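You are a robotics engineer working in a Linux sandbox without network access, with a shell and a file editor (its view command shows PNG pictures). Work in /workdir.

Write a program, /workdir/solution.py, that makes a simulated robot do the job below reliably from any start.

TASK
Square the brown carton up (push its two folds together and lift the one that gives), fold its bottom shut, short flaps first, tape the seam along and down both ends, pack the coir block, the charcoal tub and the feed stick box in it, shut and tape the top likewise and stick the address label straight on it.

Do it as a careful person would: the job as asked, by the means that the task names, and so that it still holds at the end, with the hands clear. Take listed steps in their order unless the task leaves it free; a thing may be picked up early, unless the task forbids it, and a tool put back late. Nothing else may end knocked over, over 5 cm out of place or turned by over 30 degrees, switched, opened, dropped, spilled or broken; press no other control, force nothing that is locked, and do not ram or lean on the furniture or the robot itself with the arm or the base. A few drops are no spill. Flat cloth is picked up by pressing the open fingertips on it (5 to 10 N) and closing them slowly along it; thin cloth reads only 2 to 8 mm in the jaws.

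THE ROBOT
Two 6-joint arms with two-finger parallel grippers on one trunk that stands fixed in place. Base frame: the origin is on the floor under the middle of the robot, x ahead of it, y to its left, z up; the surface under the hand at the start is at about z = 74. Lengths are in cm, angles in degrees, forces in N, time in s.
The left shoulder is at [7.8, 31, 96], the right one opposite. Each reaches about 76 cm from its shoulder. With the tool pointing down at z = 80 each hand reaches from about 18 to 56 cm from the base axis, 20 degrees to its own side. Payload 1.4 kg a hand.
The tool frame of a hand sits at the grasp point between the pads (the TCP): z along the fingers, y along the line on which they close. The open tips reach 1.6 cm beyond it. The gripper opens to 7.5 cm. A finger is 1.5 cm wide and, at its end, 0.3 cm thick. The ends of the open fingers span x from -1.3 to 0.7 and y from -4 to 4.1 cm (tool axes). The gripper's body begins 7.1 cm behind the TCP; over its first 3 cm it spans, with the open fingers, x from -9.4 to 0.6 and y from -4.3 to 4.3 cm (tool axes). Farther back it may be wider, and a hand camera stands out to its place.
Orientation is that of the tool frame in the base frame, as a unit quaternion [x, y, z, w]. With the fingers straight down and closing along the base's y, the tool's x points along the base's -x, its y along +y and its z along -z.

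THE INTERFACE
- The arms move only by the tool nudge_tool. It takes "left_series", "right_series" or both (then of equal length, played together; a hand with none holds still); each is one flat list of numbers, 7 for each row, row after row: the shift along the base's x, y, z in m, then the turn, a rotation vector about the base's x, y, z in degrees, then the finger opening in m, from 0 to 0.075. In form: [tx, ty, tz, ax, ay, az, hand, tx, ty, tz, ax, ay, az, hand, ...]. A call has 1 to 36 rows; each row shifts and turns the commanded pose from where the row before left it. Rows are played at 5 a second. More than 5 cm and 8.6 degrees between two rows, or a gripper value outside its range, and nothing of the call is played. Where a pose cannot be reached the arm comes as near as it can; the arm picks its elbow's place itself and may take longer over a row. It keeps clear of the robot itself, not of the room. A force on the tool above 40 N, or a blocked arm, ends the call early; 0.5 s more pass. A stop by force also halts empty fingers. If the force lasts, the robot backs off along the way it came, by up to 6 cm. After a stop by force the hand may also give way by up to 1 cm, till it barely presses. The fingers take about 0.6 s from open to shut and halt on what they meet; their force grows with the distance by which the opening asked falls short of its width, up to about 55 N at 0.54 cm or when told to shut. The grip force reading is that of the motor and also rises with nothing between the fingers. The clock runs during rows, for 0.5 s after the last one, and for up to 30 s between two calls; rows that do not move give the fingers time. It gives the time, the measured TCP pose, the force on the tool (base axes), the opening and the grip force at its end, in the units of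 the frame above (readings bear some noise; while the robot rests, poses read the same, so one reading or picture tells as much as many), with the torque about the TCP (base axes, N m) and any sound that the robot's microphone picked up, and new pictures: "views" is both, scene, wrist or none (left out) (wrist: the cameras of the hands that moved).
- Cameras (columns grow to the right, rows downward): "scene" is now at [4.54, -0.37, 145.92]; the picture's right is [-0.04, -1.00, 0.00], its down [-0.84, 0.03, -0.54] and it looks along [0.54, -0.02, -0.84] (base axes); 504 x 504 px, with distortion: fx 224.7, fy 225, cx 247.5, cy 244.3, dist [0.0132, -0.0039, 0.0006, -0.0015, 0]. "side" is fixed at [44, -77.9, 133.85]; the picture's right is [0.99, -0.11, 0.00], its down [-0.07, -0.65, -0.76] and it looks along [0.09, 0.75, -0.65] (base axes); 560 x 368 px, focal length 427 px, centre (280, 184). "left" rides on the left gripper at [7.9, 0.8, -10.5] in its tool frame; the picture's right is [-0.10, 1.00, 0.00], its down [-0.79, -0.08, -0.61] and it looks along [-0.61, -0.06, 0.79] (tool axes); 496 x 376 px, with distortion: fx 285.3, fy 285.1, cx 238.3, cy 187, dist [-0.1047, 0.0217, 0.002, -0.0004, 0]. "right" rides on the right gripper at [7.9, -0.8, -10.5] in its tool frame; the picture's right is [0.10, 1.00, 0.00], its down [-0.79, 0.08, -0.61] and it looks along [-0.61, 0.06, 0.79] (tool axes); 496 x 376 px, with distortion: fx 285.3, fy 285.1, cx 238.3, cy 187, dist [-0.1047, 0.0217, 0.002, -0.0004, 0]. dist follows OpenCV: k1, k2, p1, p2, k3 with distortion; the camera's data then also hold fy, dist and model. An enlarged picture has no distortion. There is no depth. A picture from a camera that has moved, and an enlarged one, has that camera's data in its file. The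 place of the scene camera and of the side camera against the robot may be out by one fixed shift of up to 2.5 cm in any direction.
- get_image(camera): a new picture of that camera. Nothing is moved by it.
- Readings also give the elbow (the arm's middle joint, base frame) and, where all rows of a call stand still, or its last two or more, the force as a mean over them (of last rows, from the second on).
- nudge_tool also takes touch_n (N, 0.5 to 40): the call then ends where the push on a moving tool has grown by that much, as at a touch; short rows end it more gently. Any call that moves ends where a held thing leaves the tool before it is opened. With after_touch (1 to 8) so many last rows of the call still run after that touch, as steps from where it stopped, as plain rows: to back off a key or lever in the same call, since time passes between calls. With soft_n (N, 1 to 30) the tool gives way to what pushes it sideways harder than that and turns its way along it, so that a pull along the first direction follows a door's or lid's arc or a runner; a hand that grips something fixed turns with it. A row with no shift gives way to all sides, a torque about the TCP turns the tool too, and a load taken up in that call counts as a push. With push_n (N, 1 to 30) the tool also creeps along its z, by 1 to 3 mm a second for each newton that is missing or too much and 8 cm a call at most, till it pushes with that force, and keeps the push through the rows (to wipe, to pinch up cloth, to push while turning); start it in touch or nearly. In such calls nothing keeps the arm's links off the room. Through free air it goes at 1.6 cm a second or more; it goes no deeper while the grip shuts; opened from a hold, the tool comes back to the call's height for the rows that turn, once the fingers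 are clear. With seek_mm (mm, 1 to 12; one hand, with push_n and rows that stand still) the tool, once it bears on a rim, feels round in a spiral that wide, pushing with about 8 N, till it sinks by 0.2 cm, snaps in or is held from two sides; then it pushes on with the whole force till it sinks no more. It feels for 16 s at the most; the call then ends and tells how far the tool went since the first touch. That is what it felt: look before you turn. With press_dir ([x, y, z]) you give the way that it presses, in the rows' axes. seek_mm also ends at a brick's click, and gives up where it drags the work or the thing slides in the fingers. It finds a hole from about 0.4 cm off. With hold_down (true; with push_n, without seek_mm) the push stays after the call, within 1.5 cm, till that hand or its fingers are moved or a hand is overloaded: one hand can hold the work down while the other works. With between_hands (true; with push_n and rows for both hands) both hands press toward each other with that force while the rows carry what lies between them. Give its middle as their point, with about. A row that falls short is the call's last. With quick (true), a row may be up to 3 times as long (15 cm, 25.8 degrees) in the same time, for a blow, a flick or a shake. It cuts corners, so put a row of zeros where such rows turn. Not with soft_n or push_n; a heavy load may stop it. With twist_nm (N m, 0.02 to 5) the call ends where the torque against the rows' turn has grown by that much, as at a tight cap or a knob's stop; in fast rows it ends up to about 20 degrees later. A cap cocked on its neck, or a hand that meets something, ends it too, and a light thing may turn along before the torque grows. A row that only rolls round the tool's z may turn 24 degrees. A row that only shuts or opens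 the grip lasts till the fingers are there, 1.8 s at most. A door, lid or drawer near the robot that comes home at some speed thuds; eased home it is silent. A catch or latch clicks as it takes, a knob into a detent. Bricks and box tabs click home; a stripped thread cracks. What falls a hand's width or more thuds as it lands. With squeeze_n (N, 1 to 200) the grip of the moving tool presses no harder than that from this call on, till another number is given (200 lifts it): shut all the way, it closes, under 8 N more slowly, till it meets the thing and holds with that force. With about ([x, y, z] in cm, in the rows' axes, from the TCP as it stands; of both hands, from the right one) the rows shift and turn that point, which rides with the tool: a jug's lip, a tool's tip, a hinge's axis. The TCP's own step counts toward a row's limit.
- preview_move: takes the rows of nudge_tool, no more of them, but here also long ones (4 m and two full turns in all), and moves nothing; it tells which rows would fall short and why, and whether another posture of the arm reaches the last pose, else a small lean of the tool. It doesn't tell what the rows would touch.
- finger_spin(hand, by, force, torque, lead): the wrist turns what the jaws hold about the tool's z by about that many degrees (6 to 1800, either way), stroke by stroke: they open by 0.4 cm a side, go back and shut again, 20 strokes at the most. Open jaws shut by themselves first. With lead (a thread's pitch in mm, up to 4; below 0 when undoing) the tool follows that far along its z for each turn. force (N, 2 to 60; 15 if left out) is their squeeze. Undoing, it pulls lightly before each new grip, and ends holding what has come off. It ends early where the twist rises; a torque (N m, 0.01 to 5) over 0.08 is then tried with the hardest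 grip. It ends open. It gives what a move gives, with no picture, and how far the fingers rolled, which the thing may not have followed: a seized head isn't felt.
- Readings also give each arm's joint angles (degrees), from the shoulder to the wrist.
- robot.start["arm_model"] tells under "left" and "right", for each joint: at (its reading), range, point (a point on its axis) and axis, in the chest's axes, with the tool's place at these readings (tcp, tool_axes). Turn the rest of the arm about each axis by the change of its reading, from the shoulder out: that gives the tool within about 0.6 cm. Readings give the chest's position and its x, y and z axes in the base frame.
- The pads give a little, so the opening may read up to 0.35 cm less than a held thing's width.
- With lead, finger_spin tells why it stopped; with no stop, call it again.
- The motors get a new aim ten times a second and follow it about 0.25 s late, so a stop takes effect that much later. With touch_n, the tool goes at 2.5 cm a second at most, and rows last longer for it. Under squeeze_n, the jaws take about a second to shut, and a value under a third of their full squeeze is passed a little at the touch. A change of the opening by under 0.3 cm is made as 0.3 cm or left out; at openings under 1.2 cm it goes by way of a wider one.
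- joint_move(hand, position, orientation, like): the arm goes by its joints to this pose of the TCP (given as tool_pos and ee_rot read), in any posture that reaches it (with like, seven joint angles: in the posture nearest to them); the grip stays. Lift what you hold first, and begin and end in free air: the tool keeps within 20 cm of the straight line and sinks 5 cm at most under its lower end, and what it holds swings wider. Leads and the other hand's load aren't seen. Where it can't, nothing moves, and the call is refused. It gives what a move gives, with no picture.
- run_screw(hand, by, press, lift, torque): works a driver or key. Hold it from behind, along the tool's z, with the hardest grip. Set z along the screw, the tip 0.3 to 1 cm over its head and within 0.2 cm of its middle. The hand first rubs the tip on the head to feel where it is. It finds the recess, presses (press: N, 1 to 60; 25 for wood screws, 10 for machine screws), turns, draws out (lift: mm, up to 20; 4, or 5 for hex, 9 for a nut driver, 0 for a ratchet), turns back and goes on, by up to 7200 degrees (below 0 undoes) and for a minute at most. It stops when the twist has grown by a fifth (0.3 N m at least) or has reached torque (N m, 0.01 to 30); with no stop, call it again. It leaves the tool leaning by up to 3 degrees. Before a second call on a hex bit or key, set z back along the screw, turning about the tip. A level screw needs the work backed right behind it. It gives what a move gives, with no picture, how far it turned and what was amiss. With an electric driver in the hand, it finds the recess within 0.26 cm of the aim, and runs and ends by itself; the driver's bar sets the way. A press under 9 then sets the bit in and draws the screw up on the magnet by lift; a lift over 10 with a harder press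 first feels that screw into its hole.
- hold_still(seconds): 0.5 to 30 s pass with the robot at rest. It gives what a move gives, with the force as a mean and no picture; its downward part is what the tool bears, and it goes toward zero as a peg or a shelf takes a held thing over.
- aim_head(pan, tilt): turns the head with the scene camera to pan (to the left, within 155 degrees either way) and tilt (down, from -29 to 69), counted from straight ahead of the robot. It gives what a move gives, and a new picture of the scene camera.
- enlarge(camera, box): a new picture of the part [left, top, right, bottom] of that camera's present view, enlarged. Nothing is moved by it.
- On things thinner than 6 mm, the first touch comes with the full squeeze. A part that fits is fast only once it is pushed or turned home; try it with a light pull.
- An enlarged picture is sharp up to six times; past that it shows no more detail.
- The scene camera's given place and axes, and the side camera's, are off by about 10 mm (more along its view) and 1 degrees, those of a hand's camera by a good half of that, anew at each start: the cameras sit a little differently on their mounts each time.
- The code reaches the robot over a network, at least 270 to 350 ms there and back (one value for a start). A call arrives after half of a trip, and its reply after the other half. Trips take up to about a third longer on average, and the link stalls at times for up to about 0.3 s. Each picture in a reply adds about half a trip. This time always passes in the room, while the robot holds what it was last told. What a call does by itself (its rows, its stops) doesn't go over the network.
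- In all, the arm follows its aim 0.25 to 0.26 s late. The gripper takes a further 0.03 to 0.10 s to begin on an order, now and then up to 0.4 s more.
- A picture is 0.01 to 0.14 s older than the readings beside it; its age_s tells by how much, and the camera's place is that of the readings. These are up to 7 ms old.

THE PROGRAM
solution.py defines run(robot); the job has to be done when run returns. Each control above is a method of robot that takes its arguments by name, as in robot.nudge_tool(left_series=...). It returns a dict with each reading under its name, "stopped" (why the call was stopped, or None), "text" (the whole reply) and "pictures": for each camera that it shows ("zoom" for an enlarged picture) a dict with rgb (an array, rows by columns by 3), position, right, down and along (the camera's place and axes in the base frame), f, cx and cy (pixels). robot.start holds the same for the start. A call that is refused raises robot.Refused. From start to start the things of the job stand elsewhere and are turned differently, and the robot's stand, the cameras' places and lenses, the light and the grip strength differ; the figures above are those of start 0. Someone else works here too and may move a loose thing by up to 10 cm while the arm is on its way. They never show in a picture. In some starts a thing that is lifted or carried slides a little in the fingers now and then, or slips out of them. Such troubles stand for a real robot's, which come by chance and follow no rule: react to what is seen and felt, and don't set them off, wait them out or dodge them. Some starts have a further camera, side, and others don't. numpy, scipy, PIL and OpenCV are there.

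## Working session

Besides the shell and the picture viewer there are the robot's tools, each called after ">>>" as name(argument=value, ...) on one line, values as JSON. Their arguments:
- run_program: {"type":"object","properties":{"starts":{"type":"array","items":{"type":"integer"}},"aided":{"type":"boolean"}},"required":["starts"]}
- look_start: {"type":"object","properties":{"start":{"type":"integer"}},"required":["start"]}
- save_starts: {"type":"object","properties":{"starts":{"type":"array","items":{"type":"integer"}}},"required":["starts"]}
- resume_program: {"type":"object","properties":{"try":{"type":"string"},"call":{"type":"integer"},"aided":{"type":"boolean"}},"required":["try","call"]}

Start 0 reads:
t: 0.0
left_tool_pos: [27.34, 44.29, 100.48]
left_ee_rot: [-0.002, 1.0, 0.004, 0.002]
left_wrist_force: [0.6, 0.9, 0.2]
left_torque: [-0.03, -0.01, -0.01]
left_gripper_width: 7.5
left_gripper_force: 0.2
left_joint angles: [-28.9, 4.7, 0.0, 94.0, 81.0, 90.3, -28.7]
left_elbow: [9.7, 32.0, 122.29]
right_tool_pos: [33.16, -21.44, 95.95]
right_ee_rot: [-0.001, 1.0, 0.003, 0.001]
right_wrist_force: [0.4, 0.0, -0.5]
right_torque: [-0.02, -0.01, -0.02]
right_gripper_width: 7.5
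right_gripper_force: 0.1
right_joint angles: [15.0, 12.0, 0.0, 95.9, 71.9, 89.7, 14.9]
right_elbow: [13.2, -28.1, 121.81]
chest position: [-0.01, -0.01, 96.0]
chest axes: [[1.0, 0.0, 0.0], [0.0, 1.0, 0.0], [0.0, 0.0, 1.0]]
head pan, tilt: [-2.3, 57.2]
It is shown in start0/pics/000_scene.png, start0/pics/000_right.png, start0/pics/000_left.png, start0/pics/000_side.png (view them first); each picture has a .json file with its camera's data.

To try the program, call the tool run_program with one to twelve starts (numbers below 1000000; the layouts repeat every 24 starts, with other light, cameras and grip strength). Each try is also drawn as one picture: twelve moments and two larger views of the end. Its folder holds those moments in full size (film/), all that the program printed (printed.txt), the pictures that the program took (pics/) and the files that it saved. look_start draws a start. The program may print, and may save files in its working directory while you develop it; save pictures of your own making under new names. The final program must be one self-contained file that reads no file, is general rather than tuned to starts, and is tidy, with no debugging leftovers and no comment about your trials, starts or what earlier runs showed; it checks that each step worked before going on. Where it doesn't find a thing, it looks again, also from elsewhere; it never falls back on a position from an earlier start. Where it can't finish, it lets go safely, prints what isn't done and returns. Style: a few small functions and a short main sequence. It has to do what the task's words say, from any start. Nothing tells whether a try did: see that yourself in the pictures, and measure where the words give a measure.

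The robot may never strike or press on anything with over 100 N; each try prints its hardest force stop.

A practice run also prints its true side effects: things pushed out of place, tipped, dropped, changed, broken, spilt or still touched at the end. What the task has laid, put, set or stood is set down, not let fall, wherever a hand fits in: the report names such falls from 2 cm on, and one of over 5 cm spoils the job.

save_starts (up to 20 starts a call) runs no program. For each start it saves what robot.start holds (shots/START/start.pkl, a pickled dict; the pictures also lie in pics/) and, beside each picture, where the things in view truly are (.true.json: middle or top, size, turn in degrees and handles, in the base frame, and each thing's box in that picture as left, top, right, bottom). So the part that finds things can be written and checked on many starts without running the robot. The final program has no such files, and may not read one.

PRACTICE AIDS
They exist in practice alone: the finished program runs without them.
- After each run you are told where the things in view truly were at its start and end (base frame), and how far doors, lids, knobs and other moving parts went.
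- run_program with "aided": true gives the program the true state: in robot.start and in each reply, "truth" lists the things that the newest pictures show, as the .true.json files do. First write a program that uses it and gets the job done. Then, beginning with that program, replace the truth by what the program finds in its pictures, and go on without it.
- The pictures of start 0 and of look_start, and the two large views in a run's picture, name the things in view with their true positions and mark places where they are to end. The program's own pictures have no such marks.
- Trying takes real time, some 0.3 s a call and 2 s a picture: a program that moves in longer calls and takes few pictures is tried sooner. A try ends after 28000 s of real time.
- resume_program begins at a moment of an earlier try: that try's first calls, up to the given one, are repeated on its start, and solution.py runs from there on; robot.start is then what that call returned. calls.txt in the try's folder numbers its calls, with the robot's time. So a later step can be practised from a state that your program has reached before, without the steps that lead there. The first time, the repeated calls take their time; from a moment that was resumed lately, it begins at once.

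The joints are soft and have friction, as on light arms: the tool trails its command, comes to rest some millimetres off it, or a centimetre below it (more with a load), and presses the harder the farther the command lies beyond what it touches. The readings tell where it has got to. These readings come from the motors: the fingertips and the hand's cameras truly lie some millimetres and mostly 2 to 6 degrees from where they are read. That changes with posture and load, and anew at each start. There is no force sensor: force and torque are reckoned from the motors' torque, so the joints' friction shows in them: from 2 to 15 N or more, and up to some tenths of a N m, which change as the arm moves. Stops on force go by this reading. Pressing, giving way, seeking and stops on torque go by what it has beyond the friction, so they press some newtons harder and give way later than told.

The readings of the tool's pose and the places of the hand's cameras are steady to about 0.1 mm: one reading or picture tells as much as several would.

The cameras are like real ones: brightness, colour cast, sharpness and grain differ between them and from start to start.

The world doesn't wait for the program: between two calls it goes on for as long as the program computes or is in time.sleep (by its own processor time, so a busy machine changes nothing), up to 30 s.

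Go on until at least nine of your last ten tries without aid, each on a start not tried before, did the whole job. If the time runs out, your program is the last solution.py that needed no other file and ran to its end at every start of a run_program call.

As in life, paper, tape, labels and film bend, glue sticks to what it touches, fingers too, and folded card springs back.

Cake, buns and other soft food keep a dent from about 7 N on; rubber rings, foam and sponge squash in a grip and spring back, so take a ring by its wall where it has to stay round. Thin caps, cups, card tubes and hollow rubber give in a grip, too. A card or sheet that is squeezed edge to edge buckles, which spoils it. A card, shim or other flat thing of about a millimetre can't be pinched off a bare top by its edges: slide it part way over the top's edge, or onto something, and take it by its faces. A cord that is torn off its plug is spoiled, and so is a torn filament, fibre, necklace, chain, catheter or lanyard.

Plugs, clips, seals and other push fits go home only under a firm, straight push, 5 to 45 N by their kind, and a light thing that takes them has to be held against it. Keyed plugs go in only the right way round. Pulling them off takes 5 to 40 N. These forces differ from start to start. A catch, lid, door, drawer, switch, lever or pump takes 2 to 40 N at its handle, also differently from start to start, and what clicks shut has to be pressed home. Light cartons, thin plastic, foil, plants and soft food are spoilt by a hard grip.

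```bash
cd /workdir; ls -laR . | head -50; nproc; free -g; python3 --version
```

```text
.:
total 16
drwxr-xr-x  4 agent agent 4096 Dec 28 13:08 .
drwxr-xr-x 22 root  root  4096 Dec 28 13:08 ..
drwxr-xr-x  2 agent agent 4096 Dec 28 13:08 pics
drwxr-xr-x  3 agent agent 4096 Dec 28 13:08 start0

./pics:
total 8
drwxr-xr-x 2 agent agent 4096 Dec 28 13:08 .
drwxr-xr-x 4 agent agent 4096 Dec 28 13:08 ..

./start0:
total 12
drwxr-xr-x 3 agent agent 4096 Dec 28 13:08 .
drwxr-xr-x 4 agent agent 4096 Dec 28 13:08 ..
drwxr-xr-x 2 agent agent 4096 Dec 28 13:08 pics

./start0/pics:
total 1240
drwxr-xr-x 2 agent agent   4096 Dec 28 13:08 .
drwxr-xr-x 3 agent agent   4096 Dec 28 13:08 ..
-rw-r--r-- 1 agent agent    273 Jan  1  1970 000_left.json
-rw-r--r-- 1 agent agent 265100 Jan  1  1970 000_left.png
-rw-r--r-- 1 agent agent    275 Jan  1  1970 000_right.json
-rw-r--r-- 1 agent agent 278036 Jan  1  1970 000_right.png
-rw-r--r-- 1 agent agent    273 Jan  1  1970 000_scene.json
-rw-r--r-- 1 agent agent 332629 Jan  1  1970 000_scene.png
-rw-r--r-- 1 agent agent    195 Jan  1  1970 000_side.json
-rw-r--r-- 1 agent agent 363197 Jan  1  1970 000_side.png
2
               total        used        free      shared  buff/cache   available
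Mem:               3           0           3           0           0           3
Swap:              0           0           0
Python 3.13.15
```

View /workdir/start0/pics/000_scene.png

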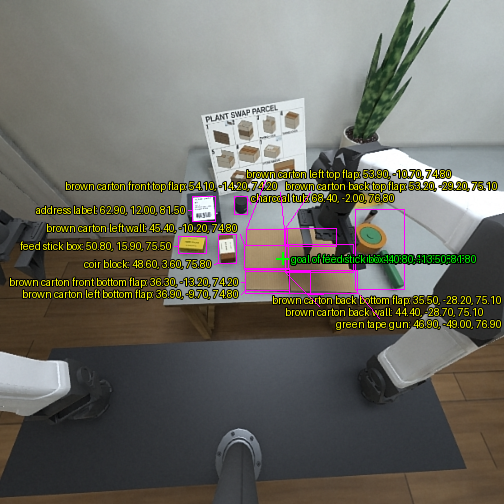

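View /workdir/start0/pics/000_side.png

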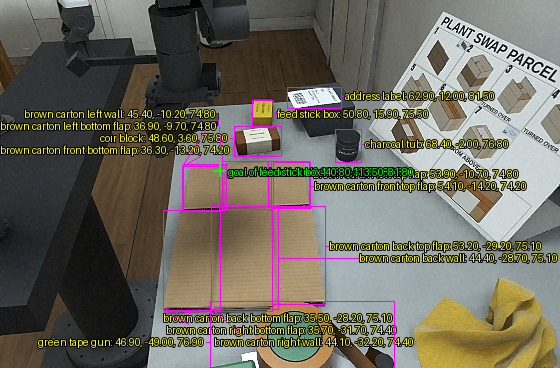

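View /workdir/start0/pics/000_right.png

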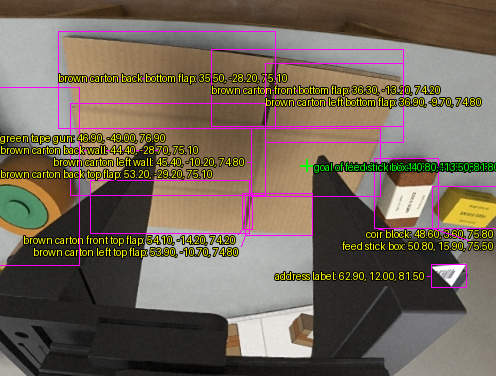

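View /workdir/start0/pics/000_left.png

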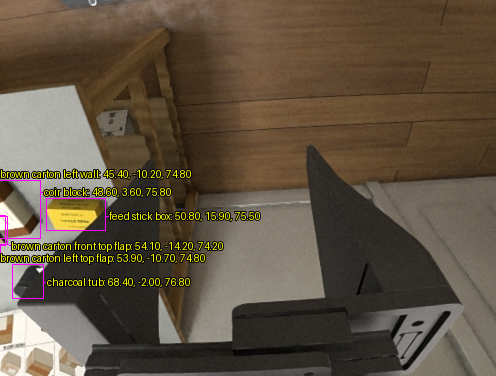

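>>> save_starts(starts=[0,1,2,3,4,5,6,7,8,9,10,11])

```text
shots/0: start.pkl, pics/000_scene.true.json, pics/000_right.true.json, pics/000_left.true.json, pics/000_side.true.json
shots/1: start.pkl, pics/000_scene.true.json, pics/000_right.true.json, pics/000_left.true.json, pics/000_side.true.json
shots/2: start.pkl, pics/000_scene.true.json, pics/000_right.true.json, pics/000_left.true.json, pics/000_side.true.json
shots/3: start.pkl, pics/000_scene.true.json, pics/000_right.true.json, pics/000_left.true.json, pics/000_side.true.json
shots/4: start.pkl, pics/000_scene.true.json, pics/000_right.true.json, pics/000_left.true.json, pics/000_side.true.json
shots/5: start.pkl, pics/000_scene.true.json, pics/000_right.true.json, pics/000_left.true.json, pics/000_side.true.json
shots/6: start.pkl, pics/000_scene.true.json, pics/000_right.true.json, pics/000_left.true.json, pics/000_side.true.json
shots/7: start.pkl, pics/000_scene.true.json, pics/000_right.true.json, pics/000_left.true.json, pics/000_side.true.json
shots/8: start.pkl, pics/000_scene.true.json, pics/000_right.true.json, pics/000_left.true.json, pics/000_side.true.json
shots/9: start.pkl, pics/000_scene.true.json, pics/000_right.true.json, pics/000_left.true.json, pics/000_side.true.json
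shots/10: start.pkl, pics/000_scene.true.json, pics/000_right.true.json, pics/000_left.true.json, pics/000_side.true.json
shots/11: start.pkl, pics/000_scene.true.json, pics/000_right.true.json, pics/000_left.true.json, pics/000_side.true.json
```

```bash
cd /workdir; cat start0/pics/*.json; ls -R . | head -80
```

```text
{"position": [19.4, 44.98, 110.97], "right": [0.0937, 0.9956, 0.0082], "down": [0.7866, -0.079, 0.6123], "along": [0.6103, -0.0508, -0.7906], "f": 285.3, "cx": 238.3, "cy": 187.0, "fy": 285.1, "dist": [-0.1047, 0.0217, 0.002, -0.0004, 0], "model": "radial", "age_s": 0.018}{"position": [25.25, -22.26, 106.51], "right": [-0.1003, 0.9949, 0.0062], "down": [0.7869, 0.0755, 0.6124], "along": [0.6088, 0.0663, -0.7905], "f": 285.3, "cx": 238.3, "cy": 187.0, "fy": 285.1, "dist": [-0.1047, 0.0217, 0.002, -0.0004, 0], "model": "radial", "age_s": 0.034}{"position": [4.54, -0.37, 145.92], "right": [-0.0399, -0.9992, 0.0], "down": [-0.84, 0.0336, -0.5416], "along": [0.5412, -0.0216, -0.8406], "f": 224.7, "cx": 247.5, "cy": 244.3, "fy": 225.0, "dist": [0.0132, -0.0039, 0.0006, -0.0015, 0], "model": "radial", "age_s": 0.021}{"position": [44.0, -77.9, 133.85], "right": [0.9937, -0.1121, 0.0], "down": [-0.0729, -0.6465, -0.7594], "along": [0.0851, 0.7546, -0.6506], "f": 427.1, "cx": 280.0, "cy": 184.0, "age_s": 0.024}.:
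pics
shots
start0

./pics:

./shots:
0
1
10
11
2
3
4
5
6
7
8
9

./shots/0:
pics
start.pkl

./shots/0/pics:
000_left.json
000_left.png
000_left.true.json
000_right.json
000_right.png
000_right.true.json
000_scene.json
000_scene.png
000_scene.true.json
000_side.json
000_side.png
000_side.true.json

./shots/1:
pics
start.pkl

./shots/1/pics:
000_left.json
000_left.png
000_left.true.json
000_right.json
000_right.png
000_right.true.json
000_scene.json
000_scene.png
000_scene.true.json
000_side.json
000_side.png
000_side.true.json

./shots/10:
pics
start.pkl

./shots/10/pics:
000_left.json
000_left.png
000_left.true.json
000_right.json
000_right.png
000_right.true.json
000_scene.json
000_scene.png
000_scene.true.json
000_side.json
000_side.png
000_side.true.json

./shots/11:
pics
start.pkl

./shots/11/pics:
```

>>> save_starts(starts=[12,13,14,15,16,17,18,19,20,21,22,23])

```text
shots/12: start.pkl, pics/000_scene.true.json, pics/000_right.true.json, pics/000_left.true.json, pics/000_side.true.json
shots/13: start.pkl, pics/000_scene.true.json, pics/000_right.true.json, pics/000_left.true.json, pics/000_side.true.json
shots/14: start.pkl, pics/000_scene.true.json, pics/000_right.true.json, pics/000_left.true.json, pics/000_side.true.json
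shots/15: start.pkl, pics/000_scene.true.json, pics/000_right.true.json, pics/000_left.true.json, pics/000_side.true.json
shots/16: start.pkl, pics/000_scene.true.json, pics/000_right.true.json, pics/000_left.true.json, pics/000_side.true.json
shots/17: start.pkl, pics/000_scene.true.json, pics/000_right.true.json, pics/000_left.true.json, pics/000_side.true.json
shots/18: start.pkl, pics/000_scene.true.json, pics/000_right.true.json, pics/000_left.true.json, pics/000_side.true.json
shots/19: start.pkl, pics/000_scene.true.json, pics/000_right.true.json, pics/000_left.true.json, pics/000_side.true.json
shots/20: start.pkl, pics/000_scene.true.json, pics/000_right.true.json, pics/000_left.true.json, pics/000_side.true.json
shots/21: start.pkl, pics/000_scene.true.json, pics/000_right.true.json, pics/000_left.true.json, pics/000_side.true.json
shots/22: start.pkl, pics/000_scene.true.json, pics/000_right.true.json, pics/000_left.true.json, pics/000_side.true.json
shots/23: start.pkl, pics/000_scene.true.json, pics/000_right.true.json, pics/000_left.true.json, pics/000_side.true.json
```

```bash
cd /workdir; cat shots/0/pics/000_scene.true.json; echo; python3 -c "
import pickle
d=pickle.load(open('shots/0/start.pkl','rb'))
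for k,v in d.items():
    if k=='pictures':
        for c,p in v.items(): print(c,{a:(b if a!='rgb' else b.shape) for a,b in p.items()})
    else: print(k,v)
"; pip list 2>/dev/null
```

```text
{"time_s": 0.0, "things": [{"name": "coir block", "centre": [48.6, 3.6, 75.8], "size": [10.0, 5.2, 3.6], "yaw": 7.0, "tilt": 0, "foot_top_z": [74.0, 77.6], "box": [218, 234, 236, 263]}, {"name": "brown carton inside", "top": [40.8, -13.5, 81.8], "size": [20.8, 13.8], "yaw": -93.0}, {"name": "charcoal tub", "centre": [68.4, -2.0, 76.8], "size": [5.2, 5.2, 5.6], "yaw": -6.0, "tilt": 0, "foot_top_z": [74.0, 79.6], "box": [234, 196, 247, 214]}, {"name": "feed stick box", "centre": [50.8, 15.9, 75.5], "size": [8.5, 4.8, 3.0], "yaw": -97.0, "tilt": 0, "foot_top_z": [74.0, 77.0], "box": [178, 236, 206, 253]}, {"name": "address label", "centre": [62.9, 12.0, 81.5], "size": [7.6, 11.4, 0.0], "yaw": -83.0, "tilt": 0, "foot_top_z": [81.4, 81.6], "box": [192, 196, 215, 221]}, {"name": "brown carton back bottom flap", "centre": [35.5, -28.2, 75.1], "handles": [[32.3, -31.6, 75.1]], "moves": "turns", "axis": [-0.06, -1.0, 0.0], "pivot": [39.3, -28.4, 75.1], "now": 0.0, "shut_open": [90.0, 0.0], "box": [289, 270, 357, 293]}, {"name": "brown carton front bottom flap", "centre": [36.3, -13.2, 74.2], "handles": [[33.6, -9.5, 74.2]], "moves": "turns", "axis": [0.06, 1.0, 0.0], "pivot": [40.2, -13.4, 74.2], "now": 0.0, "shut_open": [90.0, 0.0], "box": [245, 271, 310, 293]}, {"name": "brown carton right bottom flap", "centre": [35.7, -31.7, 74.4], "handles": [[32.8, -29.1, 74.4]], "moves": "turns", "axis": [0.06, 1.0, -0.03], "pivot": [39.5, -31.9, 74.4], "now": -0.0, "shut_open": [90.0, 0.0]}, {"name": "brown carton left bottom flap", "centre": [36.9, -9.7, 74.8], "handles": [[33.8, -12.0, 74.9]], "moves":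 "turns", "axis": [-0.06, -1.0, 0.03], "pivot": [40.8, -10.0, 74.8], "now": 0.0, "shut_open": [90.0, 0.0], "box": [245, 268, 289, 290]}, {"name": "brown carton back wall", "centre": [44.4, -28.7, 75.1], "moves": "turns", "axis": [-1.0, 0.06, 0.0], "pivot": [43.7, -39.7, 74.9], "now": 178.0, "shut_open": [90.0, 0.0], "box": [285, 244, 353, 272]}, {"name": "brown carton right wall", "centre": [44.1, -32.2, 74.4], "moves": "turns", "axis": [-1.0, 0.06, 0.0], "pivot": [44.6, -24.7, 74.3], "now": 2.0, "shut_open": [90.0, 0.0]}, {"name": "brown carton left wall", "centre": [45.4, -10.2, 74.8], "moves": "turns", "axis": [-1.0, 0.06, 0.0], "pivot": [45.0, -17.7, 74.9], "now": 2.0, "shut_open": [90.0, 0.0], "box": [244, 245, 288, 269]}, {"name": "brown carton back top flap", "centre": [53.2, -29.2, 75.1], "handles": [[56.2, -29.4, 75.1]], "moves": "turns", "axis": [0.06, 1.0, 0.0], "pivot": [49.4, -29.0, 75.1], "now": 0.0, "shut_open": [90.0, 0.0], "box": [285, 228, 336, 246]}, {"name": "brown carton front top flap", "centre": [54.1, -14.2, 74.2], "handles": [[57.1, -14.4, 74.2]], "moves": "turns", "axis": [-0.06, -1.0, 0.0], "pivot": [50.3, -14.0, 74.2], "now": 0.0, "shut_open": [90.0, 0.0], "box": [284, 229, 287, 244]}, {"name": "brown carton left top flap", "centre": [53.9, -10.7, 74.8], "handles": [[56.9, -10.9, 74.8]], "moves": "turns", "axis": [0.06, 1.0, -0.03], "pivot": [50.1, -10.5, 74.8], "now": 0.0, "shut_open": [90.0, 0.0], "box": [246, 229, 285, 245]}, {"name": "green tape gun", "centre": [46.9, -49.0, 76.9], "size": [30.7, 12.5, 5.8], "yaw": 5.0, "tilt": 0, "foot_top_z": [74.0, 79.8], "handles": [[37.8, -51.5, 76.9]], "box": [355, 209, 404, 289]}]}
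stopped None
text t: 0.0
left_tool_pos: [27.34, 44.29, 100.48]
left_ee_rot: [-0.002, 1.0, 0.004, 0.002]
left_wrist_force: [0.6, 0.9, 0.2]
left_torque: [-0.03, -0.01, -0.01]
left_gripper_width: 7.5
left_gripper_force: 0.2
left_joint angles: [-28.9, 4.7, 0.0, 94.0, 81.0, 90.3, -28.7]
left_elbow: [9.7, 32.0, 122.29]
right_tool_pos: [33.16, -21.44, 95.95]
right_ee_rot: [-0.001, 1.0, 0.003, 0.001]
right_wrist_force: [0.4, 0.0, -0.5]
right_torque: [-0.02, -0.01, -0.02]
right_gripper_width: 7.5
right_gripper_force: 0.1
right_joint angles: [15.0, 12.0, 0.0, 95.9, 71.9, 89.7, 14.9]
right_elbow: [13.2, -28.1, 121.81]
chest position: [-0.01, -0.01, 96.0]
chest axes: [[1.0, 0.0, 0.0], [0.0, 1.0, 0.0], [0.0, 0.0, 1.0]]
head pan, tilt: [-2.3, 57.2]
t 0.0
left_tool_pos [27.34, 44.29, 100.48]
left_ee_rot [-0.002, 1.0, 0.004, 0.002]
left_wrist_force [0.6, 0.9, 0.2]
left_torque [-0.03, -0.01, -0.01]
left_gripper_width 7.5
left_gripper_force 0.2
left_joint angles [-28.9, 4.7, 0.0, 94.0, 81.0, 90.3, -28.7]
left_elbow [9.7, 32.0, 122.29]
right_tool_pos [33.16, -21.44, 95.95]
right_ee_rot [-0.001, 1.0, 0.003, 0.001]
right_wrist_force [0.4, 0.0, -0.5]
right_torque [-0.02, -0.01, -0.02]
right_gripper_width 7.5
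right_gripper_force 0.1
right_joint angles [15.0, 12.0, 0.0, 95.9, 71.9, 89.7, 14.9]
right_elbow [13.2, -28.1, 121.81]
chest position [-0.01, -0.01, 96.0]
chest axes [[1.0, 0.0, 0.0], [0.0, 1.0, 0.0], [0.0, 0.0, 1.0]]
head pan, tilt [-2.3, 57.2]
scene {'position': array([  4.54,  -0.37, 145.92]), 'right': array([-0.0399, -0.9992,  0.    ]), 'down': array([-0.84  ,  0.0336, -0.5416]), 'along': array([ 0.5412, -0.0216, -0.8406]), 'f': 224.7, 'cx': 247.5, 'cy': 244.3, 'fy': 225.0, 'dist': array([ 0.0132, -0.0039,  0.0006, -0.0015,  0.    ]), 'model': 'radial', 'age_s': 0.021, 'rgb': (504, 504, 3)}
right {'position': array([ 25.25, -22.26, 106.51]), 'right': array([-0.1003,  0.9949,  0.0062]), 'down': array([0.7869, 0.0755, 0.6124]), 'along': array([ 0.6088,  0.0663, -0.7905]), 'f': 285.3, 'cx': 238.3, 'cy': 187.0, 'fy': 285.1, 'dist': array([-0.1047,  0.0217,  0.002 , -0.0004,  0.    ]), 'model': 'radial', 'age_s': 0.034, 'rgb': (376, 496, 3)}
left {'position': array([ 19.4 ,  44.98, 110.97]), 'right': array([0.0937, 0.9956, 0.0082]), 'down': array([ 0.7866, -0.079 ,  0.6123]), 'along': array([ 0.6103, -0.0508, -0.7906]), 'f': 285.3, 'cx': 238.3, 'cy': 187.0, 'fy': 285.1, 'dist': array([-0.1047,  0.0217,  0.002 , -0.0004,  0.    ]), 'model': 'radial', 'age_s': 0.018, 'rgb': (376, 496, 3)}
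side {'position': array([ 44.  , -77.9 , 133.85]), 'right': array([ 0.9937, -0.1121,  0.    ]), 'down': array([-0.0729, -0.6465, -0.7594]), 'along': array([ 0.0851,  0.7546, -0.6506]), 'f': 427.1, 'cx': 280.0, 'cy': 184.0, 'age_s': 0.024, 'rgb': (368, 560, 3)}
arm_model {'left': {'at': [-28.89, 4.74, 0.0, 93.95, 80.96, 90.3, -28.72], 'range': [[-148.0, 173.0], [-88.0, 118.0], [0.0, 0.0], [2.0, 175.0], [-88.0, 88.0], [2.0, 178.0], [-118.0, 118.0]], 'point': [[6.0, 30.0, -4.09], [7.75, 30.96, 0.0], [7.75, 30.96, 0.0], [9.66, 32.02, 26.31], [31.66, 44.15, 28.54], [35.16, 46.09, 21.16], [31.71, 44.21, 17.61]], 'axis': [[0.0, 0.0, -1.0], [-0.4831, 0.8756, 0.0], [0.0, 0.0, 0.0], [-0.4831, 0.8756, 0.0], [-0.4831, 0.8756, 0.0], [0.8756, 0.4831, 0.0061], [-0.0028, -0.0075, 1.0]], 'slides': [False, False, False, False, False, False, False], 'tcp': [27.35, 44.29, 4.5], 'tool_axes': [[-1.0, -0.003, -0.0028], [-0.003, 1.0, 0.0075], [0.0028, 0.0075, -1.0]]}, 'right': {'at': [15.04, 11.98, 0.0, 95.92, 71.94, 89.7, 14.92], 'range': [[-148.0, 173.0], [-88.0, 118.0], [0.0, 0.0], [2.0, 175.0], [-88.0, 88.0], [2.0, 178.0], [-118.0, 118.0]], 'point': [[6.0, -30.0, -4.09], [7.93, -29.48, 0.0], [7.93, -29.48, 0.0], [13.22, -28.06, 25.83], [37.52, -21.53, 24.01], [41.35, -20.5, 16.62], [37.54, -21.5, 13.08]], 'axis': [[0.0, 0.0, 1.0], [-0.2595, 0.9657, 0.0], [0.0, 0.0, 0.0], [-0.2595, 0.9657, 0.0], [-0.2595, 0.9657, 0.0], [-0.9657, -0.2595, -0.0028], [0.0013, 0.0057, -1.0]], 'slides': [False, False, False, False, False, False, False], 'tcp': [33.16, -21.44, -0.03], 'tool_axes': [[-1.0, -0.0021, -0.0014], [-0.0021, 1.0, 0.0057], [0.0013, 0.0057, -1.0]]}}
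```

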